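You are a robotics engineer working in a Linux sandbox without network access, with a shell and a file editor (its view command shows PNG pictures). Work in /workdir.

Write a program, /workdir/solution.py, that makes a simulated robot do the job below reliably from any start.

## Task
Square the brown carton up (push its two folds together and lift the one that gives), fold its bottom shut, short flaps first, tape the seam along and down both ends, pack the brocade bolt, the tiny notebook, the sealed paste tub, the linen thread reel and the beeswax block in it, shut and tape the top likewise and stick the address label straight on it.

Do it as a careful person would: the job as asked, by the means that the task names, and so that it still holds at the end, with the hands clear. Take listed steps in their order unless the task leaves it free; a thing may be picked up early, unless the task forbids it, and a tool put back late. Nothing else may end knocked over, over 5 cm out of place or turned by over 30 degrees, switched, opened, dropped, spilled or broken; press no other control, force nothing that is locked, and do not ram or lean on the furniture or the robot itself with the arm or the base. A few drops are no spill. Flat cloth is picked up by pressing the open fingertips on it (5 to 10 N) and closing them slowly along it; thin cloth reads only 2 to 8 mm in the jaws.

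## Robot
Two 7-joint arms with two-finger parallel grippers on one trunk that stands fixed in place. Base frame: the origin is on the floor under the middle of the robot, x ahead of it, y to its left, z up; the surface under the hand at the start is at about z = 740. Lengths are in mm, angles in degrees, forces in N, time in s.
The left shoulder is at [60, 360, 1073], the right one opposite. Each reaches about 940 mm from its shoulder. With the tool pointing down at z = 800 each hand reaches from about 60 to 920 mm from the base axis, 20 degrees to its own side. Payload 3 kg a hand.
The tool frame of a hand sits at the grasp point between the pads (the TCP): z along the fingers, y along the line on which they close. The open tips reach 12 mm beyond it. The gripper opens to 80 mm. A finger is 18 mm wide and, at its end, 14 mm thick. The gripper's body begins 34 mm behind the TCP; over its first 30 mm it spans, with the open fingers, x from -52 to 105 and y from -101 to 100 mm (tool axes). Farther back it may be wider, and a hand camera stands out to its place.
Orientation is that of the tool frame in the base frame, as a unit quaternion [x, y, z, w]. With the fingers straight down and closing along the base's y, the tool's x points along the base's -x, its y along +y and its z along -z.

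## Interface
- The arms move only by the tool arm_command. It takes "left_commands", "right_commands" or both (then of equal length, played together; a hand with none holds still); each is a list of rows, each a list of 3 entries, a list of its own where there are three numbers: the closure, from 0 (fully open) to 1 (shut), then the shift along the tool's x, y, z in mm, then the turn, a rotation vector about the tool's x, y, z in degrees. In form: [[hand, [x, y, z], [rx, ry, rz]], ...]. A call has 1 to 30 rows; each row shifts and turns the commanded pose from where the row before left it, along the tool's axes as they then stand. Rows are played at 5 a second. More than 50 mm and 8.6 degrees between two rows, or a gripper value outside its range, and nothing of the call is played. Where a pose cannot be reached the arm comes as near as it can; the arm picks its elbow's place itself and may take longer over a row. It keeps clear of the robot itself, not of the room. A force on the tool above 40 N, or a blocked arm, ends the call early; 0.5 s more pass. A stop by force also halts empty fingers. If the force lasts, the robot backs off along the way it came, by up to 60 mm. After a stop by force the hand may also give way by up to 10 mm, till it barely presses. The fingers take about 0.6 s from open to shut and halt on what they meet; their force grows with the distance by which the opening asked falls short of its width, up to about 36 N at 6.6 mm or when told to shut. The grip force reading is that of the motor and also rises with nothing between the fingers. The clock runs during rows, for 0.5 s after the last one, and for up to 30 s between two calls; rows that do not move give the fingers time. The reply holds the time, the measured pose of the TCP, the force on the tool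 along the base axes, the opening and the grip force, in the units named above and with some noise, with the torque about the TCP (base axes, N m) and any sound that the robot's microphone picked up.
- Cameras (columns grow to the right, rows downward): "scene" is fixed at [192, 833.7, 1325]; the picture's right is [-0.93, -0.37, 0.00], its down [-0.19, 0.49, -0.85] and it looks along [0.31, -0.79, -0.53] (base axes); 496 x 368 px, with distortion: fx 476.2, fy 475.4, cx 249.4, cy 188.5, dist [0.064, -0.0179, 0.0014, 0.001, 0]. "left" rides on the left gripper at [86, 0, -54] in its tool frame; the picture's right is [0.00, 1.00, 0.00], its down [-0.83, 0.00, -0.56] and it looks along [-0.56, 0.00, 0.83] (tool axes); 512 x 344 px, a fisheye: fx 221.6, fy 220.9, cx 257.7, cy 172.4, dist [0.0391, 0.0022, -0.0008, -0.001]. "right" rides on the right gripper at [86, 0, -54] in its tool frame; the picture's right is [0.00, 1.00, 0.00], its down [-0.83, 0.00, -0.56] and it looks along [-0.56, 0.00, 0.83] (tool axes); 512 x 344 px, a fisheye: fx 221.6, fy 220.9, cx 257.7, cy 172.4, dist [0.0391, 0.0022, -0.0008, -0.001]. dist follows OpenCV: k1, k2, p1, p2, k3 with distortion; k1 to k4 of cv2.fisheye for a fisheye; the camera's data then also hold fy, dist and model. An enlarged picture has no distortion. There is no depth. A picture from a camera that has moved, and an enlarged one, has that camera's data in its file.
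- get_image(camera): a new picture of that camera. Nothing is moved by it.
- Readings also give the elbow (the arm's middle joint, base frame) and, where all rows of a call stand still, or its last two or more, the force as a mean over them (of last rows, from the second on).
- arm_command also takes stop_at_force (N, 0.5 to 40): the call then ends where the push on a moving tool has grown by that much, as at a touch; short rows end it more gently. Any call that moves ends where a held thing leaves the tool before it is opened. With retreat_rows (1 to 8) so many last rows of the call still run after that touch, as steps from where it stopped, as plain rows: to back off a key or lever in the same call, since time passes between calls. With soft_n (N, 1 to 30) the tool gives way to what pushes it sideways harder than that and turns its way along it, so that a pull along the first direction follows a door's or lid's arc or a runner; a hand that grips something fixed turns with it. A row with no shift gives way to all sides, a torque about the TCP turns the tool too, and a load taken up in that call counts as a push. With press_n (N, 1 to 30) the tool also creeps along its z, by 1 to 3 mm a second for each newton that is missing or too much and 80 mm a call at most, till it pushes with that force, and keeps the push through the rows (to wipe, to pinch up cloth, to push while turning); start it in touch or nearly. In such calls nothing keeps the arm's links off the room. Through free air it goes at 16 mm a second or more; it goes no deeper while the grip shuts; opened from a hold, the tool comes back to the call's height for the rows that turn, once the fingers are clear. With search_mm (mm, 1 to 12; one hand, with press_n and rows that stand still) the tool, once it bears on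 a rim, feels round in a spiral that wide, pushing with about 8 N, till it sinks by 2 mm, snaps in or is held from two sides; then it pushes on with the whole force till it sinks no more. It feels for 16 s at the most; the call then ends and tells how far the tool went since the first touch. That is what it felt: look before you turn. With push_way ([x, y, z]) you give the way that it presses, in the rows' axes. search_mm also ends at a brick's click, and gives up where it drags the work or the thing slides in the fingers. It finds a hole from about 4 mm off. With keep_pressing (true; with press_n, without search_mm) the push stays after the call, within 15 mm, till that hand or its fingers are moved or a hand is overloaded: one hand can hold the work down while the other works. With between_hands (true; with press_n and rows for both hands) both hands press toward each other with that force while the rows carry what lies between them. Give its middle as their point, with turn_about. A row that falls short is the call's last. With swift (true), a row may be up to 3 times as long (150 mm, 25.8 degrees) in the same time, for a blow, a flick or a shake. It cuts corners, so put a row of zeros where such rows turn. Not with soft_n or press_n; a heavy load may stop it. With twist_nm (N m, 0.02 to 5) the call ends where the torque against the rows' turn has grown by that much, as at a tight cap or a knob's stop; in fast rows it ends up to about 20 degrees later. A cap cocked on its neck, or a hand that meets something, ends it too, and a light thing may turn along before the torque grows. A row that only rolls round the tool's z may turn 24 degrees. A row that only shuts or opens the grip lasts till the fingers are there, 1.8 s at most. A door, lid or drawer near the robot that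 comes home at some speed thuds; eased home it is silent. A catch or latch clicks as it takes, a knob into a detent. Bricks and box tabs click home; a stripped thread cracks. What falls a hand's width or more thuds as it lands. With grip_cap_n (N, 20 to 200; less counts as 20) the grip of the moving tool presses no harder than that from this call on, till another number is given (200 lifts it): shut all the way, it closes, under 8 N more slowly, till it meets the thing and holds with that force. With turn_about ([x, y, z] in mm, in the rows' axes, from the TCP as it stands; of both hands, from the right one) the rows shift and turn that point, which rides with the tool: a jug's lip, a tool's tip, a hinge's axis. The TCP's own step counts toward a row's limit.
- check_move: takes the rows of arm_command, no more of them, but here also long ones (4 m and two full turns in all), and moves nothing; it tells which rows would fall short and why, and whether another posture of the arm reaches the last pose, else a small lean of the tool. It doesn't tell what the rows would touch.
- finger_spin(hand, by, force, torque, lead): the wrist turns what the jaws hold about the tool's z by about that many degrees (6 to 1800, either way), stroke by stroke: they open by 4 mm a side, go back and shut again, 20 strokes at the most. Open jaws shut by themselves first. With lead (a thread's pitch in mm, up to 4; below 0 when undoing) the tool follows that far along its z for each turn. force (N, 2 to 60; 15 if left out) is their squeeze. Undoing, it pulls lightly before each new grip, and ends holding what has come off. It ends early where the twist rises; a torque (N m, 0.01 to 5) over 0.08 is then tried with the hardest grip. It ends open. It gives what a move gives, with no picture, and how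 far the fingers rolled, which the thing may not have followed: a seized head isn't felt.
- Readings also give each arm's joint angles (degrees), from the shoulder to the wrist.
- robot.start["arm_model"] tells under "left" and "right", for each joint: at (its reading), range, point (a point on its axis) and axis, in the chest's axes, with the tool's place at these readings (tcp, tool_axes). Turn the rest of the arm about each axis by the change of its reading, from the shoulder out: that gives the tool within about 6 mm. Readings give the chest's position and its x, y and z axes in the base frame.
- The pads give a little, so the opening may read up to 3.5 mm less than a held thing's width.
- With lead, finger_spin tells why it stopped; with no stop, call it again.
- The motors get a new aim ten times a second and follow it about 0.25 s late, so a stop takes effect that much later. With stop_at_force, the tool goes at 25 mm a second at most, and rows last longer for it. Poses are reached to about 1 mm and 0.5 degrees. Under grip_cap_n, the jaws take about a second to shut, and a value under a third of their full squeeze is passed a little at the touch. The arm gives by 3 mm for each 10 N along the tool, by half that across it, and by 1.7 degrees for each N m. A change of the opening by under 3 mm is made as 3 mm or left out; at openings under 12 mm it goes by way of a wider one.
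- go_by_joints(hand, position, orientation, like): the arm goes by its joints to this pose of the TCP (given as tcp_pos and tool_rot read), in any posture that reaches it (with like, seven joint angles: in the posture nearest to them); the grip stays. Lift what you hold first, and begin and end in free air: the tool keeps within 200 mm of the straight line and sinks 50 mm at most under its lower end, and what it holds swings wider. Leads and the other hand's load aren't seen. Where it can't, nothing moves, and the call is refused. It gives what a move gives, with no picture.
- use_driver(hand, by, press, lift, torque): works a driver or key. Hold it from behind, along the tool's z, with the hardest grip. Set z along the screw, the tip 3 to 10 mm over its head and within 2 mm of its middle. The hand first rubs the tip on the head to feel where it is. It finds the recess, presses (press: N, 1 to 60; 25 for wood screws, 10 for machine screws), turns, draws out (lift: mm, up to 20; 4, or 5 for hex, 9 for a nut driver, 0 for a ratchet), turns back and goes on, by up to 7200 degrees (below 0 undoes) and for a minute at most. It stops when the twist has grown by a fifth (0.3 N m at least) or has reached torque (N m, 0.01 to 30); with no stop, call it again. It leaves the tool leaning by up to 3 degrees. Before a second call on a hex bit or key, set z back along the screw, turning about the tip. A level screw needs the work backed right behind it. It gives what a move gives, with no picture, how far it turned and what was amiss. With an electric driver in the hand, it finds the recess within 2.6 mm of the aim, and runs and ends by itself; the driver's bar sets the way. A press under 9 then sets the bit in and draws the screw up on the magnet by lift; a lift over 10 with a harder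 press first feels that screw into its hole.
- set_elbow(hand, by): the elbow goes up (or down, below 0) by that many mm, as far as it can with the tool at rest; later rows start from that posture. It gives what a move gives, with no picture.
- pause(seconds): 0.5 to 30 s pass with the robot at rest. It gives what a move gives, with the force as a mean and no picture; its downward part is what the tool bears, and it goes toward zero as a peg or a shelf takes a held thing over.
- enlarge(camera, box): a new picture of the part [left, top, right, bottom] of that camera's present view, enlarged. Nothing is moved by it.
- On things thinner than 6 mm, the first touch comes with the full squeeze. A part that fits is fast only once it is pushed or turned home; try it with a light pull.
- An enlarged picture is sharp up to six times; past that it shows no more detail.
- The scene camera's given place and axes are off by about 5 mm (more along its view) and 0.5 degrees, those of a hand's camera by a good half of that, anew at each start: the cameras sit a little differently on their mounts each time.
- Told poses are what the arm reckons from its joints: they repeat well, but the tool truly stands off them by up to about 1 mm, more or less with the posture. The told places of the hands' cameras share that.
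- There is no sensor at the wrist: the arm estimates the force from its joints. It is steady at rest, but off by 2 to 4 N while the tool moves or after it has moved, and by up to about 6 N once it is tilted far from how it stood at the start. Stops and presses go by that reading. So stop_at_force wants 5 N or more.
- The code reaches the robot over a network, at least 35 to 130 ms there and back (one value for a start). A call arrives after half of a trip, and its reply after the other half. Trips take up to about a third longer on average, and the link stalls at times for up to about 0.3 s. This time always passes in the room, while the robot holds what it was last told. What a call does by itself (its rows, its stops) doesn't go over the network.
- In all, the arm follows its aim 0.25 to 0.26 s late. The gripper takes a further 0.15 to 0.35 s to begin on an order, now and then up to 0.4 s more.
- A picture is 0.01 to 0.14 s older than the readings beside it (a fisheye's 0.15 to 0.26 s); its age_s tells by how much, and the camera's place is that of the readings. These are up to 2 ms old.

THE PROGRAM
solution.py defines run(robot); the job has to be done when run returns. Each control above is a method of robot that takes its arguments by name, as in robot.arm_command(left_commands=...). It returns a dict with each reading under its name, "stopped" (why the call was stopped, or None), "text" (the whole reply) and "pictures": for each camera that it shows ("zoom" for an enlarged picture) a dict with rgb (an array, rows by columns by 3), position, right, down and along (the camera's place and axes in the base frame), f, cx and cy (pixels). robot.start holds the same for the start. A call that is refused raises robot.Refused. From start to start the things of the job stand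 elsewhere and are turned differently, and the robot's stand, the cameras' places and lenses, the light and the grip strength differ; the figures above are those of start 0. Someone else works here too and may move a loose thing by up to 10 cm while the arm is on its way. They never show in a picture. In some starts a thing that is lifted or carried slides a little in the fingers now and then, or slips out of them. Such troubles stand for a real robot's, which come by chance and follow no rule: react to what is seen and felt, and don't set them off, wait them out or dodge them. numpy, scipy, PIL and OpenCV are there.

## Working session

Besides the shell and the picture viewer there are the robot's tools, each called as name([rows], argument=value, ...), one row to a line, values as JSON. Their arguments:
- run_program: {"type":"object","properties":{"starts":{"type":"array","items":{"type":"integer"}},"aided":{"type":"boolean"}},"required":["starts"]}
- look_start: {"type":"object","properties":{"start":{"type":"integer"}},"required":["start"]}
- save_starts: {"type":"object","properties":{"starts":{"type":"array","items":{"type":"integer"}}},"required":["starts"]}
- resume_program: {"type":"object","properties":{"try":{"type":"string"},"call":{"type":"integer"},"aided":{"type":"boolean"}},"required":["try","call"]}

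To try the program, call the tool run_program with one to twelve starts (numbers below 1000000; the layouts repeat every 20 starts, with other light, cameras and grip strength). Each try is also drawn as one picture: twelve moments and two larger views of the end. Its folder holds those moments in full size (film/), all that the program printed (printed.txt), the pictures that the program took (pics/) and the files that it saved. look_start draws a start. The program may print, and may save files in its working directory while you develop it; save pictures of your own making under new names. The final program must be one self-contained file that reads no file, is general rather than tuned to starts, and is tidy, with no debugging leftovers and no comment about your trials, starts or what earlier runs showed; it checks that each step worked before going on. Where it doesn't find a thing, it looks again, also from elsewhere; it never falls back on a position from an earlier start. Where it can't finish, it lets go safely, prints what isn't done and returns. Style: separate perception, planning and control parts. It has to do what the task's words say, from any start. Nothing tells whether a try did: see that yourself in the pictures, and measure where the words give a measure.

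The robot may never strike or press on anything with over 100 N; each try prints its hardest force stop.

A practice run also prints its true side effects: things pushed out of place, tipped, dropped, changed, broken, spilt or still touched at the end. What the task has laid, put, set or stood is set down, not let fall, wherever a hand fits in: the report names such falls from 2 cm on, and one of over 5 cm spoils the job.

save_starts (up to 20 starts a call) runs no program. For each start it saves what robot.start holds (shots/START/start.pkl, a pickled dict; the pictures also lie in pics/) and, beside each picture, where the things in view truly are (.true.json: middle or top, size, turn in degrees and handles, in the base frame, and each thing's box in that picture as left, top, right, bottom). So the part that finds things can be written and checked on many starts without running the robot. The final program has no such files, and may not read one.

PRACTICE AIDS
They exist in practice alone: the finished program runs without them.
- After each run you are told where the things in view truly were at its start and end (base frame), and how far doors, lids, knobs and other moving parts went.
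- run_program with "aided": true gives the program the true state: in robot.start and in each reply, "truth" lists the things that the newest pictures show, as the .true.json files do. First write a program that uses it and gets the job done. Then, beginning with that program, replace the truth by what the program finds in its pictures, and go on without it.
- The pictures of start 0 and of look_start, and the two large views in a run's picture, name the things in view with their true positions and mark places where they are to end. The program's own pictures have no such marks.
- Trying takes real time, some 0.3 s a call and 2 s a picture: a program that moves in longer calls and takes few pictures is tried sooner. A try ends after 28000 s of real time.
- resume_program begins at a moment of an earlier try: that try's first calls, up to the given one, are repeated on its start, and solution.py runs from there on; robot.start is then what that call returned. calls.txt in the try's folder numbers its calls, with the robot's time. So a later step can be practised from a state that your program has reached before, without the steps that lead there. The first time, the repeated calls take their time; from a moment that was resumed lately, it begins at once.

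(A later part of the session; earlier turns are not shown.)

```bash
cd /workdir; ls; wc -l src/*; cat build.py
```

```text
__pycache__
build.py
dev
mk.sh
pics
runs
shots
solution.py
src
start0
tools
  136 src/a_geometry.py
  336 src/b_fitting.py
  239 src/c_things.py
  119 src/d_carton.py
  260 src/e_poses.py
   97 src/f_site.py
  186 src/g_arms.py
  481 src/h_job.py
 1854 total
#!/usr/bin/env python3
"""./build.py final | [nocheat] [noextra] [only=N] [resume=RUNDIR:STEP] [x=dev/exp.py]"""
import sys,glob,pickle,base64,zlib
a=sys.argv[1:]; o=dict(x.split('=') for x in a if '=' in x)
src=''.join(open(f).read() for f in sorted(glob.glob('/workdir/src/*.py')))
if 'final' not in a:
    h=open('/workdir/dev/harness.py').read(); R=None
    if 'resume' in o:
        d,i=o['resume'].split(':'); d=glob.glob('/workdir/runs/'+d+'*')[0]; n,b=pickle.load(open(d+'/log.pkl','rb'))['states'][int(i)]
        R=(n,int(i),base64.b85encode(zlib.compress(b)).decode()); print('resume',d.split('/')[-1],'call',n)
    h=h.replace('CHEAT=True; RESUME=None; ONLY=None; EXTRA=True#OPT','CHEAT=%r; RESUME=%r; ONLY=%s; EXTRA=%r'%('nocheat' not in a,R,o.get('only'),'noextra' not in a))
    src+=open('/workdir/dev/truth.py').read()+h+(open(o['x']).read() if 'x' in o else '')
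compile(src,'solution.py','exec'); open('/workdir/solution.py','w').write(src)
```

```bash
cd /workdir; cat src/a_geometry.py src/b_fitting.py
```

```text
"""Square up a flat carton, tape its bottom, pack five goods, tape its top and label it.

The file has four parts:
  geometry    vectors, rotations and poses (4 x 4 matrices; mm and degrees)
  perception  shape models of the things, fitted to the edges in the hand cameras' pictures
  planning    where the carton is to stand, and the hand poses of each step
  control     arm motions, and the steps of the job with their checks
"""
import copy
import math
from contextlib import suppress
from dataclasses import dataclass, field, replace
from functools import lru_cache, partial

import cv2
import numpy as np
from scipy.ndimage import median_filter, minimum_filter1d
from scipy.spatial.transform import Rotation

# =============================================================================
# Geometry
# =============================================================================


def vec(*values):
    return np.array(values, float)


def norm(v):
    return float(np.linalg.norm(v))


def unit(v):
    v = np.asarray(v, float)
    return v / (np.linalg.norm(v, axis=-1, keepdims=True) + 1e-12)


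def sind(angle):
    return math.sin(math.radians(angle))


def cosd(angle):
    return math.cos(math.radians(angle))


def wrap(angle, middle=0.0, period=360.0):
    """The equivalent angle that is nearest to `middle`."""
    return (angle - middle + period / 2) % period - period / 2 + middle


def rx(angle):
    c, s = cosd(angle), sind(angle)
    return np.array([[1, 0, 0], [0, c, -s], [0, s, c]])


def ry(angle):
    c, s = cosd(angle), sind(angle)
    return np.array([[c, 0, s], [0, 1, 0], [-s, 0, c]])


def rz(angle):
    c, s = cosd(angle), sind(angle)
    return np.array([[c, -s, 0], [s, c, 0], [0, 0, 1]])


def from_rotvec(degrees):
    return Rotation.from_rotvec(np.radians(degrees)).as_matrix()


def to_rotvec(rotation):
    return np.degrees(Rotation.from_matrix(rotation).as_rotvec())


def axes(z, x=None, y=None):
    """The rotation with this z axis, and with its x (or y) axis as near as can be to the given one."""
    z = unit(z)
    if x is None:
        x = np.cross(y, z)
    x = unit(np.asarray(x, float) - z * np.dot(x, z))
    return np.column_stack([x, np.cross(z, x), z])


def pose(position=(0, 0, 0), rotation=None):
    matrix = np.eye(4)
    matrix[:3, 3] = position
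    if rotation is not None:
        matrix[:3, :3] = rotation
    return matrix


def turned(rotation):
    return pose(rotation=rotation)


def inverse(matrix):
    back = matrix[:3, :3].T
    return pose(-back @ matrix[:3, 3], back)


def apply(matrix, points):
    return np.asarray(points, float) @ matrix[:3, :3].T + matrix[:3, 3]


def raised(matrix, height):
    return pose((0, 0, height)) @ matrix


def yaw_of(matrix):
    return math.degrees(math.atan2(matrix[1, 0], matrix[0, 0]))


def put(frame, position, rotation, point=(0, 0, 0)):
    """The pose that has its own `point` at `position` and this rotation, both given in `frame`."""
    return frame @ pose(np.asarray(position, float) - rotation @ np.asarray(point, float), rotation)


def blend(first, second, share):
    turn = to_rotvec(first[:3, :3].T @ second[:3, :3])
    return pose(first[:3, 3] + (second[:3, 3] - first[:3, 3]) * share,
                first[:3, :3] @ from_rotvec(turn * share))


def gap(first, second):
    """Distance and angle between two poses."""
    return norm(second[:3, 3] - first[:3, 3]), norm(to_rotvec(first[:3, :3].T @ second[:3, :3]))


class Trouble(Exception):
    """A step did not go as it should."""


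def require(condition, complaint):
    if not condition:
        raise Trouble(complaint)


# =============================================================================
# Perception: pictures, solid shapes, and fitting the one to the other
# =============================================================================

TABLE_Z = 740.0
TABLE_GREEN = vec(0.98, 1.11, 0.91)     # the table top's colour at unit brightness


class View:
    """A picture together with the camera that took it."""

    def __init__(self, picture, trim=None, gains=None):
        given = np.column_stack([picture["right"], picture["down"], picture["along"]])
        self.told = pose(picture["position"], Rotation.from_matrix(given).as_matrix())
        self.pose = self.told if trim is None else self.told @ trim
        self.focal = vec(picture["f"], picture.get("fy", picture["f"]))
        self.centre = vec(picture["cx"], picture["cy"])
        self.fisheye = picture["dist"] if picture.get("model") == "fisheye" else None
        self.between_fingers = picture.get("opening", 0) / 215
        self.rgb = np.asarray(picture["rgb"], np.float32)
        if gains is not None:
            self.rgb = self.rgb * np.float32(gains)
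        self.smooth = cv2.GaussianBlur(self.rgb, (0, 0), 0.6)

    def project(self, points, camera=None):
        local = apply(inverse(self.pose if camera is None else camera), points)
        if self.fisheye is None:
            return local[..., :2] / np.maximum(local[..., 2:], 1.0) * self.focal + self.centre
        radius = np.hypot(local[..., 0], local[..., 1]) + 1e-9
        angle = np.arctan2(radius, local[..., 2])
        k, square = self.fisheye, angle * angle
        bent = angle * (1 + square * (k[0] + square * (k[1] + square * (k[2] + square * k[3]))))
        return local[..., :2] * (bent / radius)[..., None] * self.focal + self.centre

    def shows(self, pixels):
        """Whether these pixels lie in the picture and clear of the camera's own hand."""
        rows, columns = self.rgb.shape[:2]
        u, v = pixels[..., 0], pixels[..., 1]
        inside = (u > 3) & (u < columns - 4) & (v > 3) & (v < rows - 4)
        if self.fisheye is None:
            return inside
        a, b = np.moveaxis((pixels - self.centre) / self.focal, -1, 0)
        return inside & (np.hypot(a, b) < 1.1) & (b < np.where(np.abs(a) < self.between_fingers, 0.62, 0.26))

    def showing(self, feature):
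        """This view with a feature of its colours, from 0 to 1, in place of the colours."""
        view = copy.copy(self)
        view.smooth = np.dstack([np.float32(100 * feature(self.smooth))] * 3)
        return view

    def colours(self, pixels):
        """Colours at an array of pixels with two leading dimensions."""
        return cv2.remap(self.smooth, np.float32(pixels), None, cv2.INTER_LINEAR,
                         borderMode=cv2.BORDER_REPLICATE)


def brownness(rgb):
    """About 0.02 on the table, 0.15 on the boards and 0.22 on the carton, in light and in shade."""
    return (rgb[..., 0] - rgb[..., 2]) / (rgb.sum(-1) + 12)


def greenness(rgb):
    return (rgb[..., 1] - rgb[..., 0]) / (rgb.sum(-1) + 12)


def likeness(rgb, green, brown, green_spread, brown_spread):
    """From 0 to 1: how near the colours are to this greenness and brownness."""
    return np.exp(-((greenness(rgb) - green) / green_spread) ** 2 - ((brownness(rgb) - brown) / brown_spread) ** 2)


def step_strength(before, after):
    """How strongly two colours differ, whatever the light; hue counts more than brightness."""
    change = (after - before) / ((after + before).mean(-1, keepdims=True) / 2 + 25)
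    bright = change.mean(-1, keepdims=True)
    return np.sqrt(bright[..., 0] ** 2 + 3 * ((change - bright) ** 2).sum(-1))


class Prism:
    """A convex solid: a counter-clockwise outline, drawn out along z."""

    def __init__(self, outline, bottom, top, spacing=8.0):
        outline = np.asarray(outline, float)
        side = np.roll(outline, -1, 0) - outline
        outward = unit(np.column_stack([side[:, 1], -side[:, 0]]))
        count = len(outline)
        self.normals = np.vstack([np.column_stack([outward, np.zeros(count)]), [[0, 0, -1], [0, 0, 1]]])
        self.offsets = np.concatenate([(outward * outline).sum(1), [-bottom, top]])
        points, tangents, faces = [], [], []
        for i in range(count):
            here, there = outline[i], outline[(i + 1) % count]
            for start, end, pair in ((vec(*here, bottom), vec(*there, bottom), (i, count)),
                                     (vec(*here, top), vec(*there, top), (i, count + 1)),
                                     (vec(*here, bottom), vec(*here, top), (i, (i - 1) % count))):
                length = norm(end - start)
                steps = round(length / spacing) if length < 4 else max(1, round(length / spacing))
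                for k in range(steps):
                    points.append(start + (end - start) * (k + 0.5) / steps)
                    tangents.append((end - start) / length)
                    faces.append(pair)
        self.points, self.tangents, self.faces = np.array(points), np.array(tangents), np.array(faces)
        self.sharp = (self.normals[self.faces[:, 0]] * self.normals[self.faces[:, 1]]).sum(1) < 0.6

    def edges_seen(self, eye):
        """Which edge points lie on the outline or on a sharp edge that faces the eye."""
        front = (self.normals @ eye > self.offsets)[self.faces]
        return (front[:, 0] != front[:, 1]) | (front[:, 0] & self.sharp)

    def cast(self, eye, rays):
        """Distance to the solid along each ray (inf for a miss) and the normal met there."""
        slope = rays @ self.normals.T
        reach = (self.offsets - self.normals @ eye) / np.where(np.abs(slope) < 1e-9, 1e-9, slope)
        enter = np.where(slope < -1e-9, reach, -np.inf)
        leave = np.where(slope < -1e-9, np.inf, reach).min(1)
        first = enter.max(1)
        return np.where((first < leave) & (first > 0), first, np.inf), self.normals[enter.argmax(1)]


@lru_cache(maxsize=None)
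def block(x0, x1, y0, y1, z0, z1, spacing=8.0):
    return Prism([(x0, y0), (x1, y0), (x1, y1), (x0, y1)], z0, z1, spacing)


@lru_cache(maxsize=None)
def drum(radius, z0, z1, spacing=8.0):
    angles = np.linspace(0, 2 * np.pi, 32, endpoint=False)
    return Prism(np.column_stack([np.cos(angles), np.sin(angles)]) * radius * 1.003, z0, z1, spacing)


def cast(parts, eye, targets):
    """Distance and surface normal where the rays from the eye to the targets first meet a part."""
    rays = unit(targets - eye)
    nearest, normal = np.full(len(rays), np.inf), np.zeros_like(rays)
    for shape, frame in parts:
        distance, local = shape.cast(apply(inverse(frame), eye), rays @ frame[:3, :3])
        nearer = distance < nearest
        nearest[nearer], normal[nearer] = distance[nearer], local[nearer] @ frame[:3, :3].T
    return nearest, normal


class Edges:
    """The points on a model's edges that a view should show. A model is a list of (shape, frame)."""

    def __init__(self, view, parts, hiding=()):
        self.view = view
        eye = view.pose[:3, 3]
        seen = [shape.edges_seen(apply(inverse(frame), eye)) for shape, frame in parts]
        self.part = np.concatenate([np.full(mask.sum(), i) for i, mask in enumerate(seen)])
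        self.local = np.vstack([shape.points[mask] for (shape, _), mask in zip(parts, seen)])
        tangent = np.vstack([shape.tangents[mask] @ frame[:3, :3].T
                             for (shape, frame), mask in zip(parts, seen)])
        points = self.points(parts)
        distance = np.linalg.norm(points - eye, axis=1)
        across = np.cross(tangent, unit(points - eye))
        steep = np.linalg.norm(across, axis=1) > 0.25
        across = unit(across) * (distance / view.focal[0])[:, None]
        probes = np.vstack([points + across * pixels for pixels in (-3, -0.3, 0.3, 3)])
        depth, normal = cast(parts, eye, probes)
        depth, normal = depth.reshape(4, -1), normal.reshape(4, -1, 3)
        hit = np.isfinite(depth)
        depth = np.minimum(depth, 1e4)

        def differ(i, j, step):
            return ((normal[i] * normal[j]).sum(1) < 0.9) | (np.abs(depth[i] - depth[j]) > step)

        outer = (hit[0] == hit[1]) & (hit[2] == hit[3]) & (hit[1] != hit[2])
        inner = hit.all(0) & differ(1, 2, 8) & differ(0, 3, 40)
        unhidden = np.minimum(depth[1], depth[2]) > distance - 3
        if hiding:
            unhidden &= cast(hiding, eye, points)[0] > distance - 3
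        pixels = view.project(points)
        keep = (outer | inner) & steep & unhidden & view.shows(pixels)
        across = np.where(hit[2][:, None], -across, across)
        along = unit(view.project(points + tangent) - pixels)
        sideways = np.column_stack([-along[:, 1], along[:, 0]])
        sideways *= np.sign(((view.project(points + across) - pixels) * sideways).sum(1))[:, None]
        self.part, self.local, self.outer = self.part[keep], self.local[keep], outer[keep]
        self.outward = sideways[keep]

    def points(self, parts):
        frames = np.array([frame for _, frame in parts])[self.part]
        return np.einsum("nij,nj->ni", frames[:, :3, :3], self.local) + frames[:, :3, 3]

    def search(self, pixels, reach, brown=False):
        """Offset (px, outward) and strength of the picture's nearest clear edge at each point."""
        if not len(pixels):
            return np.zeros(0), np.zeros(0)
        steps = np.arange(-reach - 1.5, reach + 1.6, 0.5)
        line = pixels[:, None] + self.outward[:, None] * steps[:, None]
        along = self.outward[:, None, ::-1] * vec(-1, 1)
        colour = sum(self.view.colours(line + along * k) for k in (-1.5, 0, 1.5)) / 3
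        strength = step_strength(colour[:, :-4], colour[:, 4:])
        if brown:
            fall = brownness(colour[:, :-4]) - brownness(colour[:, 4:])
            strength = np.where(self.outer[:, None], strength * np.clip(0.3 + fall / 0.06, 0, 1), strength)
        low, mid, high = strength[:, :-2], strength[:, 1:-1], strength[:, 2:]
        offset = steps[3:-3]
        merit = np.where((mid >= low) & (mid > high), np.minimum(mid, 0.6) ** 0.7, 0)
        merit = merit * np.exp(-0.7 * (offset / reach) ** 2)
        best = np.arange(len(pixels)), merit.argmax(1)
        bend = np.minimum(low[best] - 2 * mid[best] + high[best], -1e-6)
        fine = np.clip(0.25 * (low[best] - high[best]) / bend, -0.25, 0.25)
        return offset[best[1]] + fine, np.where(merit[best] > 0, mid[best], 0)


@dataclass
class Fit:
    values: np.ndarray
    support: float      # share of the model's outline that the pictures bear out
    count: int          # number of outline points in view


def fit(views, model, start, spread, reaches=(7, 5, 3, 2, 2), hiding=(), brown=False, cameras=None):
    """Move the model's values from `start` until its edges lie on those of the pictures.

    `model(values)` gives the parts, `spread` says how far each value is expected to be off, and
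    `cameras(values)`, if given, yields a camera pose for each view, so that those are fitted too.
    """
    start, spread = np.asarray(start, float), np.asarray(spread, float)
    values, free = start.copy(), np.flatnonzero(spread > 0)
    support, count = 0.0, 0

    def pixels_of(edges, trial):
        parts = model(trial)
        poses = cameras(trial) if cameras else [None] * len(edges)
        return [e.view.project(e.points(parts), camera) for e, camera in zip(edges, poses)]

    for reach in reaches:
        parts = model(values)
        edges = [Edges(view, parts, hiding) for view in views]
        pixels = pixels_of(edges, values)
        found = [e.search(p, reach, brown) for e, p in zip(edges, pixels)]
        offset, strength = (np.concatenate(column) for column in zip(*found))
        outer = np.concatenate([e.outer for e in edges])
        if outer.sum() < 8:
            return Fit(values, 0.0, int(outer.sum()))
        outward, flat = np.vstack([e.outward for e in edges]), np.vstack(pixels)
        slopes = np.zeros((len(offset), len(free)))
        for column, i in enumerate(free):
            trial = values.copy()
            trial[i] += 0.05
            slopes[:, column] = ((np.vstack(pixels_of(edges, trial)) - flat) * outward).sum(1) / 0.05
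        trust = np.clip((strength - 0.03) / 0.15, 0, 1) * np.where(outer, 1.0, 0.35)
        stiffness, step = 4.0 / spread[free] ** 2, np.zeros(len(free))
        for scale in np.geomspace(reach, max(0.5, reach / 4), 6):
            weight = trust / (1 + ((offset - slopes @ step) / scale) ** 2) ** 2
            step = np.linalg.solve(slopes.T @ (slopes * weight[:, None]) + np.diag(stiffness),
                                   slopes.T @ (weight * offset) + stiffness * (start - values)[free])
        values[free] += step
        borne_out = (np.abs(offset - slopes @ step) < 1.0) & (strength > 0.08)
        support, count = float(borne_out[outer].mean()), int(outer.sum())
    return Fit(values, support, count)


class TopView:
    """A level plane seen straight from above, each cell from the view that shows it best."""

    def __init__(self, views, height, middle=(650, 0), reach=(480, 720), cell=3.0):
        self.cell, self.corner = cell, vec(*middle[:2]) - reach
        x, y = np.meshgrid(*(self.corner[i] + np.arange(0, 2 * reach[i], cell) for i in (0, 1)), indexing="ij")
        self.points = np.stack([x, y, np.full_like(x, height)], -1)
        self.rgb, best = np.zeros(self.points.shape, np.float32), np.zeros(x.shape)
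        for view in views:
            pixels = view.project(self.points)
            away = view.pose[:3, 3] - self.points
            detail = view.shows(pixels) * away[..., 2] * view.focal[0] ** 2 / np.linalg.norm(away, axis=-1) ** 3
            better = detail > best
            self.rgb[better], best[better] = view.colours(pixels)[better], detail[better]
        self.seen = best > 0

    def morph(self, layer, operation, radius):
        size = 2 * round(radius / self.cell) + 1
        return cv2.morphologyEx(np.float32(layer), operation, cv2.getStructuringElement(cv2.MORPH_ELLIPSE, (size, size)))

    def edge_directions(self):
        """The clearness of the edge at each cell, times the cosine and sine of twice its direction."""
        light = cv2.GaussianBlur(self.rgb.mean(-1), (0, 0), 2)[..., None] + 25
        whole = cv2.erode(np.uint8(self.seen), np.ones((3, 3), np.uint8))[..., None]
        dx, dy = (2 * np.gradient(self.rgb, axis=i) / light * whole for i in (0, 1))
        dx, dy = (2 * d - 1.5 * d.mean(-1, keepdims=True) for d in (dx, dy))
        cosine, sine = (dx * dx - dy * dy).sum(-1), 2 * (dx * dy).sum(-1)
        scale = np.hypot(cosine, sine) + 0.01
        return np.float32(cosine / scale), np.float32(sine / scale)

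    def scan(self, feature, outline, radius, yaws, band=9.0, count=1):
        """The (x, y, yaw, score) at which a shape fits best, from 0 to about 1.

        Half of the score is for `feature` being higher inside the outline than around it, half for
        edges along it. `outline(x, y)` is the signed distance from the shape, within `radius` of its origin.
        """
        cells = math.ceil((radius + band) / self.cell)
        x, y = np.mgrid[-cells:cells + 1, -cells:cells + 1] * self.cell
        seen = np.float32(self.seen)
        known = np.float32(feature) * seen
        cosine, sine = self.edge_directions()

        def correlate(layer, kernel):
            return cv2.filter2D(layer, -1, np.float32(kernel), borderType=cv2.BORDER_CONSTANT)

        def mean(region):
            share = correlate(seen, region / region.sum())
            return np.where(share > 0.6, correlate(known, region / region.sum()) / np.maximum(share, 0.6), np.nan)

        scores = []
        for yaw in yaws:
            distance = outline(x * cosd(yaw) + y * sind(yaw), y * cosd(yaw) - x * sind(yaw))
            contrast = mean((distance < 0) & (distance > -2 * band)) - mean((distance > 0) & (distance < band))
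            rim = np.clip(1 - np.abs(distance) / (1.2 * self.cell), 0, 1)
            twice = 2 * np.arctan2(*np.gradient(distance)[::-1])
            edges = (correlate(cosine, rim * np.cos(twice)) + correlate(sine, rim * np.sin(twice))) / rim.sum()
            scores.append((contrast + edges) / 2)
        scores = np.nan_to_num(np.array(scores), nan=-1.0)
        best, found = scores.max(0), []
        for _ in range(count):
            i, j = np.unravel_index(best.argmax(), best.shape)
            found.append((*self.points[i, j, :2], yaws[scores[:, i, j].argmax()], float(best[i, j])))
            best[np.linalg.norm(self.points - self.points[i, j], axis=-1) < min(radius, 40)] = -1.0
        return found


def oblong(half_x, half_y, x0=0.0, y0=0.0):
    return lambda x, y: np.maximum(np.abs(x - x0) - half_x, np.abs(y - y0) - half_y)


def disc(radius, x0=0.0, y0=0.0):
    return lambda x, y: np.hypot(x - x0, y - y0) - radius


def colour_gains(view):
    """Factors for red, green and blue that give the table its usual colour and a brightness of 100."""
    top = TopView([view], TABLE_Z, cell=6.0)
    colours = top.rgb[top.seen]
    green = greenness(colours)
    table = np.median(colours[green > np.percentile(green, 92) - 0.025], 0)
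    return 100 * TABLE_GREEN / table
```

```bash
cd /workdir; cat src/c_things.py src/d_carton.py
```

```text
# =============================================================================
# Perception: the things of the job
# =============================================================================

HALF_LENGTH, HALF_WIDTH, HALF_HEIGHT = 110.0, 75.0, 50.5    # the carton inside
BOARD, FLAP = 3.0, 75.0                                     # its card's thickness, its flaps' length
LONG_HINGE, SHORT_HINGE = 51.5, 47.5                        # the flaps' hinges, from the walls' middle


def card_like(rgb):
    return likeness(rgb, -0.1, 0.225, 0.045, 0.055)


def carton_parts(frame, shear, bottom, top):
    """The carton's walls and flaps. `frame` is at its middle, x along its length, z toward its top.

    `shear` is the angle between the wall at -y and the end walls. `bottom` and `top` each hold the
    angles, inward from straight, of the flaps at -y, +x, +y and -x.
    """
    run = vec(cosd(shear), sind(shear), 0) * HALF_WIDTH
    length = vec(HALF_LENGTH, 0, 0)
    parts = []
    for i, (middle, yaw) in enumerate(((-run, 0), (length, shear), (run, 180), (-length, shear + 180))):
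        half, hinge = (HALF_WIDTH, SHORT_HINGE) if i % 2 else (HALF_LENGTH, LONG_HINGE)
        wall = frame @ pose(middle, rz(yaw))
        parts.append((block(-half, half, -BOARD, 0, -HALF_HEIGHT, HALF_HEIGHT), wall))
        flap = block(BOARD - half, half - BOARD, -BOARD / 2, BOARD / 2, 0, FLAP)
        parts.append((flap, wall @ pose((0, -BOARD / 2, hinge), rx(-top[i]))))
        parts.append((flap, wall @ pose((0, -BOARD / 2, -hinge), ry(180) @ rx(-bottom[i]))))
    return parts


def lying_carton(values):
    """The carton as a tube on its front wall, from that wall's x, y and yaw and the shear angle."""
    x, y, yaw, shear = values[:4]
    middle = pose((x, y, TABLE_Z), rz(yaw)) @ pose((HALF_WIDTH * cosd(shear), 0, BOARD + HALF_WIDTH * sind(shear)))
    return carton_parts(middle @ turned(rx(90)), shear, np.zeros(4), np.zeros(4))


def find_flat_carton(views):
    """Fit of lying_carton to the flat carton, wherever it lies, or None."""
    top = TopView(views, TABLE_Z + 8, cell=4.0)
    x, y, yaw, score = top.scan(card_like(top.rgb), oblong(185, 125, 75), 290, np.arange(-150, -29, 3), 16, 1)[0]
    if score < 0.3:
        return None
    return fit(views, lying_carton, (x, y, yaw, 2), (20, 20, 10, 0), (8, 5, 3, 2), brown=True)


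def trim_cameras(views, hands, carton):
    """Where each hand's camera truly sits on its mount, from several views of the flat carton."""
    names = sorted(set(hands))

    def trims(values):
        return {name: pose(values[4 + 6 * i:7 + 6 * i], from_rotvec(values[7 + 6 * i:10 + 6 * i]))
                for i, name in enumerate(names)}

    def cameras(values):
        trim = trims(values)
        return [view.told @ trim[hand] for view, hand in zip(views, hands)]

    found = fit(views, lying_carton, [*carton] + [0] * 6 * len(names),
                [20, 20, 10, 0] + [3, 3, 3, 0.4, 0.4, 0.4] * len(names), (8, 5, 3, 2, 2, 1.5),
                brown=True, cameras=cameras)
    return trims(found.values), replace(found, values=found.values[:4])


BOARD_Z = TABLE_Z + 6                   # top of the boards that the goods and the gun lie on
GUN_Z = 775.0                           # middle of the gun as it lies
LABEL_Z = 821.0                         # the label on its feeder
LABEL_HALF = (50.0, 38.0)
GUN_SHAPES = ((block(-153, -23, -29, -7, -15, 15), pose()),
              (drum(53.5, -24, 24), pose((35, 9, 0))),
              (drum(12, -26, 26), pose((141, -50.5, 0))))
HANDLE_OUTLINE = block(-153, -16, -29, -7, 0, 11, 2.0)      # its edges are rounded
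HANDLE_GRIP = vec(-32, -18, 0)


def level(x, y, z, yaw):
    return pose((x, y, z), rz(yaw))


def gun_parts(frame):
    return [(shape, frame @ place) for shape, place in GUN_SHAPES]


def gun_like(rgb):
    return np.clip((-greenness(rgb) - 0.22) * 10, 0, 1)


def find_gun(views, middle=(650, -330), reach=(400, 380)):
    """The frame of the tape gun as it lies (x from its handle to its roller), or None."""
    top = TopView(views, GUN_Z + 20, middle, reach)
    core, handle = disc(37, 35, 9), oblong(65, 11, -88, -18)
    x, y, yaw, score = top.scan(gun_like(top.rgb), lambda a, b: np.minimum(core(a, b), handle(a, b)), 160,
                                np.arange(-180, 180, 4))[0]
    found = fit(views, lambda v: gun_parts(level(*v)), (x, y, GUN_Z, yaw), (10, 10, 0, 6), (6, 4, 3, 2, 2))
    return level(*found.values) if score > 0.25 and found.support > 0.4 else None


def follow_handle(views, gun):
    """The gun's frame from a close view of its handle, or None. The place along the handle is not told."""
    def moved(x, y, z, pitch, yaw):
        return gun @ pose(HANDLE_GRIP + (x, y, z), from_rotvec((0, pitch, yaw))) @ pose(-HANDLE_GRIP)

    def parts(values):
        return [(HANDLE_OUTLINE, moved(*values))]

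    reds = [view.showing(gun_like) for view in views]
    rough = max((fit(reds, parts, (0, 0, sunk, pitch, 0), (0, 5, 15, 20, 5), (20, 10, 5))
                 for sunk, pitch in ((0, 0), (-6, 0), (-4, 12), (-4, -12))), key=lambda trial: trial.support)
    found = fit(views, parts, rough.values, (12, 5, 15, 20, 5), (10, 7, 4, 3))
    return moved(0, *found.values[1:]) if found.support > 0.6 else None


def label_parts(frame):
    return [(block(-LABEL_HALF[0], LABEL_HALF[0], -LABEL_HALF[1], LABEL_HALF[1], -0.2, 0.2, 5.0), frame)]


def whiteness(rgb):
    return np.log(rgb.min(-1) + 10)


def find_label(views, near, reach=170):
    """The frame of the label (x along its length) in the plane of the frame `near`, or None."""
    height, yaw = near[2, 3], yaw_of(near)
    top = TopView(views, height, near[:2, 3], (reach, reach), 2.0)
    x, y, yaw, score = top.scan(whiteness(top.rgb), oblong(*LABEL_HALF), 64, yaw + np.arange(-45, 46, 3), 6, 1)[0]
    found = fit(views, lambda v: label_parts(level(*v)), (x, y, height, yaw), (8, 8, 0, 5), (5, 3, 2, 2))
    return level(*found.values) if score > 0.3 and found.support > 0.6 else None


@dataclass(frozen=True)
class Good:
    name: str
    size: tuple         # along its x (the longer side), y and z, as it lies
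    shape: Prism        # the part of it that has a clear outline from above
    look: object        # colours -> values that are about 1 on this good's top and 0 around it

    @property
    def round(self):
        return self.size[0] == self.size[1]

    def parts(self, frame):
        return [(self.shape, frame)]


def bolt_like(rgb):
    return np.clip(-np.log(rgb[..., 2] / 100 + 0.05) - 0.4, 0, 1) * (brownness(rgb) > -0.03)


def notebook_like(rgb):
    return np.clip(-brownness(rgb) / 0.12 - 0.2, 0, 1)


def tub_like(rgb):
    return np.clip(np.log(rgb[..., 1] / 100 + 0.1), -0.3, 0.8) * (brownness(rgb) < 0.11) + np.clip(
        (greenness(rgb) - 0.08) * 10, 0, 1)


def reel_like(rgb):
    return np.clip(np.log(rgb[..., 0] / 100 + 0.1) + 1, 0, 2) * likeness(rgb, -0.09, 0.21, 0.1, 0.11)


def wax_like(rgb):
    return np.clip((brownness(rgb) - 0.25) * 10, 0, 1) * (greenness(rgb) > -0.22)


BOLT = Good("brocade bolt", (150, 46, 24), block(-73, 73, -21.5, 21.5, -7, 7, 4.0), bolt_like)
NOTEBOOK = Good("tiny notebook", (78, 54, 18), block(-38.5, 38.5, -26.5, 26.5, -9, 9, 4.0), notebook_like)
TUB = Good("sealed paste tub", (48, 48, 38), drum(19.5, 18.5, 19, 3.0), tub_like)
REEL = Good("linen thread reel", (36, 36, 38), drum(18, 17.5, 19, 3.0), reel_like)
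WAX = Good("beeswax block", (50, 34, 20), block(-24.5, 24.5, -16.5, 16.5, -9.5, 9.5, 4.0), wax_like)


def find_good(views, good, middle, reach, others=()):
    """The frame at the middle of a good that lies within `reach` of `middle`, or None."""
    length, width, height = good.size
    top = TopView(views, BOARD_Z + height, middle, reach, 2.0)
    outline = disc(length / 2) if good.round else oblong(length / 2, width / 2)
    yaws = [0] if good.round else np.arange(-90, 90, 4)
    feature = top.morph(good.look(top.rgb) * top.seen, cv2.MORPH_CLOSE, 0 if good is REEL else 13)
    feature = top.morph(feature, cv2.MORPH_TOPHAT, width / 2 + 12)
    best, merit = None, 0.0
    for x, y, yaw, score in top.scan(feature, outline, math.hypot(length, width) / 2, yaws, 7, 5):
        if score < 0.3 or any(norm(other[:2, 3] - (x, y)) < 28 for other in others):
            continue
        found = fit(views, lambda v: good.parts(level(*v)), (x, y, BOARD_Z + height / 2, yaw),
                    (6, 6, 0, 0 if good.round else 8), (5, 4, 3, 2, 2))
        if found.support > 0.55 and score * found.support ** 2 > merit:
            best, merit = level(*found.values), score * found.support ** 2
    return best


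def find_goods(views, board):
    """The frames of the goods on and around their board, by name; the plainest are looked for first."""
    frames = {}
    for good in (NOTEBOOK, WAX, TUB, BOLT, REEL):
        frame = find_good(views, good, board[:2, 3], (250, 250), frames.values())
        if frame is not None:
            frames[good.name] = frame
    return frames


@dataclass
class Table:
    front: float        # x of its front edge
    across: np.ndarray  # values of y, and for each the x at which the leaflet or the wall begins
    back: np.ndarray

    def open_to(self, y):
        return np.interp(y, self.across, self.back)


def find_table(views):
    top = TopView(views, TABLE_Z, (700, 0), (540, 480))
    green = top.morph(top.seen & (greenness(top.rgb) > 0.027), cv2.MORPH_OPEN, 10) > 0
    if green.any(0).mean() < 0.6:
        return None
    x, y = top.points[:, 0, 0], top.points[0, :, 1]
    front = float(np.percentile(x[green.argmax(0)][green.any(0)], 30))
    back = np.where(green, x[:, None], 0).max(0)
    back = np.where(back > front + 380, back, x[-1])
    return Table(front, y, minimum_filter1d(median_filter(back, 15), 15))


GOODS_BOARD_HALF = (170.0, 110.0)


def find_goods_board(views):
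    """The frame on top of the goods' board, with x along its length, or None."""
    top = TopView(views, BOARD_Z, (650, 350), (420, 360), 4.0)
    wood = np.clip((0.02 - greenness(top.rgb)) * 14, 0, 1) * (1 - card_like(top.rgb))
    x, y, yaw, score = top.scan(wood, oblong(*GOODS_BOARD_HALF), 205, np.arange(-90, 90, 3), 12)[0]
    half_x, half_y = GOODS_BOARD_HALF
    found = fit(views, lambda v: [(block(-half_x, half_x, -half_y, half_y, -6, 0), level(*v))],
                (x, y, BOARD_Z, yaw), (10, 10, 0, 5), (5, 3, 2), brown=True)
    return level(*found.values) if score > 0.25 else None


# =============================================================================
# Perception: following the carton through its states
# =============================================================================

HAND_SHAPES = (block(-33, 33, -103, 103, -108, -32), drum(55, -330, -108), block(-11, 11, -56, 56, -34, 14),
               block(20, 112, -18, 18, -100, -44))
SHUT = 90.0
LYING, BOTTOM_UP, ON_END, UPRIGHT = 0.0, 126.5, HALF_LENGTH + BOARD, 52.5   # standing: its middle's height
SHEAR, LONG_FLAPS, SHORT_FLAPS = 3, (4, 6), (5, 7)                          # places among a carton's values


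@dataclass
class Carton:
    """The carton lying as a tube, or standing on its top flaps, on an end wall or on its bottom.

    The values are x, y, yaw, the shear angle, and the angles of the upper (on end: the far) flaps.
    `loose` maps the place of each angle that is not known well to the values it may have.
    """
    stance: float
    values: np.ndarray
    loose: dict = field(default_factory=dict)

    @property
    def site(self):
        return level(self.values[0], self.values[1], TABLE_Z, self.values[2])

    @property
    def shear(self):
        return self.values[SHEAR]

    @property
    def middle(self):
        if self.stance == LYING:
            return apply(self.site, (HALF_WIDTH * cosd(self.shear), 0, HALF_WIDTH * sind(self.shear)))
        return apply(self.site, (0, 0, self.stance))

    def flaps(self, places):
        return self.values[list(places)]

    def parts(self, values):
        if self.stance == LYING:
            return lying_carton(values)
        x, y, yaw, shear = values[:4]
        frame = level(x, y, TABLE_Z + self.stance, yaw)
        if self.stance == ON_END:
            frame = frame @ turned(rx(90 - shear) @ ry(90))
        return carton_parts(frame, shear, np.full(4, SHUT if self.stance == UPRIGHT else 0.0), values[4:])

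    def moved(self, site, stance=None):
        values = vec(site[0, 3], site[1, 3], yaw_of(site), *self.values[3:])
        return Carton(self.stance if stance is None else stance, values, self.loose)

    def bent(self, places, angle, lowest=None, highest=None):
        """The carton with these angles changed; with a range given, they may be anywhere in it."""
        values, loose = self.values.copy(), dict(self.loose)
        values[list(places)] = angle
        if lowest is not None:
            loose.update({place: np.arange(lowest, highest + 1, 5.0) for place in places})
        return Carton(self.stance, values, loose)


def evidence(views, parts, hiding, only=None):
    """How much the pictures speak for the model's edges (or for those of the parts `only`)."""
    total = 0.0
    for view in views:
        edges = Edges(view, parts, hiding)
        offset, strength = edges.search(view.project(edges.points(parts)), 4, brown=True)
        vote = np.minimum(strength / 0.15, 1) * np.exp(-(offset / 2.5) ** 2) - np.where(edges.outer, 0.5, 0.3)
        total += vote.sum() if only is None else vote[np.isin(edges.part, only)].sum()
    return total


def likely_places(views, model, values, hiding, count=3):
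    """The model's values, shifted and turned to where its outline best parts card from surroundings."""
    shifts = np.mgrid[-132:133:6, -132:133:6, 0:1].reshape(3, -1).T
    cards = [cv2.GaussianBlur(card_like(view.smooth), (0, 0), 1.5) for view in views]
    ranked = []
    for turn in range(-36, 37, 6):
        trial = np.array(values, float)
        trial[2] += turn
        parts, score = model(trial), np.zeros(len(shifts))
        for view, card in zip(views, cards):
            edges = Edges(view, parts, hiding)
            points, outward = edges.points(parts)[edges.outer][::2], edges.outward[edges.outer][::2]
            if len(points):
                pixels = view.project(points + shifts[:, None])
                inside, outside = (cv2.remap(card, np.float32(pixels + outward * k), None, cv2.INTER_LINEAR)
                                   for k in (-4, 4))
                score += ((inside - outside) * view.shows(pixels)).sum(1)
        trial[:2] += shifts[score.argmax(), :2]
        ranked.append((score.max(), trial))
    return [trial for _, trial in sorted(ranked, key=lambda item: -item[0])[:count]]


def follow_carton(views, guesses, hiding=(), enough=0.7):
    """The carton and its fit, beginning at each guess, and searching around them if it is not there."""
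    def settle(guess, values):
        spread = vec(15, 15, 8, 2, *[0 if guess.stance == LYING else 3] * 4)
        spread[list(guess.loose)] = 10
        values = fit(views, guess.parts, values, spread, (9, 6, 4), hiding, brown=True).values
        for _ in range(2):
            for place, angles in guess.loose.items():
                trials = [np.concatenate([values[:place], [angle], values[place + 1:]]) for angle in angles]
                only = None if place == SHEAR else [3 * (place - 4) + 1]
                values = max(trials, key=lambda trial: evidence(views, guess.parts(trial), hiding, only))
            found = fit(views, guess.parts, values, spread, (6, 4, 3, 2, 2), hiding, brown=True)
            values = found.values
        return Carton(guess.stance, found.values), found

    results = []
    for guess in guesses:
        results.append(settle(guess, guess.values))
        if results[-1][1].support >= enough:
            return results[-1]
    results += [settle(guess, place) for guess in guesses
                for place in likely_places(views, guess.parts, guess.values, hiding)]
    return max(results, key=lambda result: result[1].support * min(result[1].count, 100))
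```

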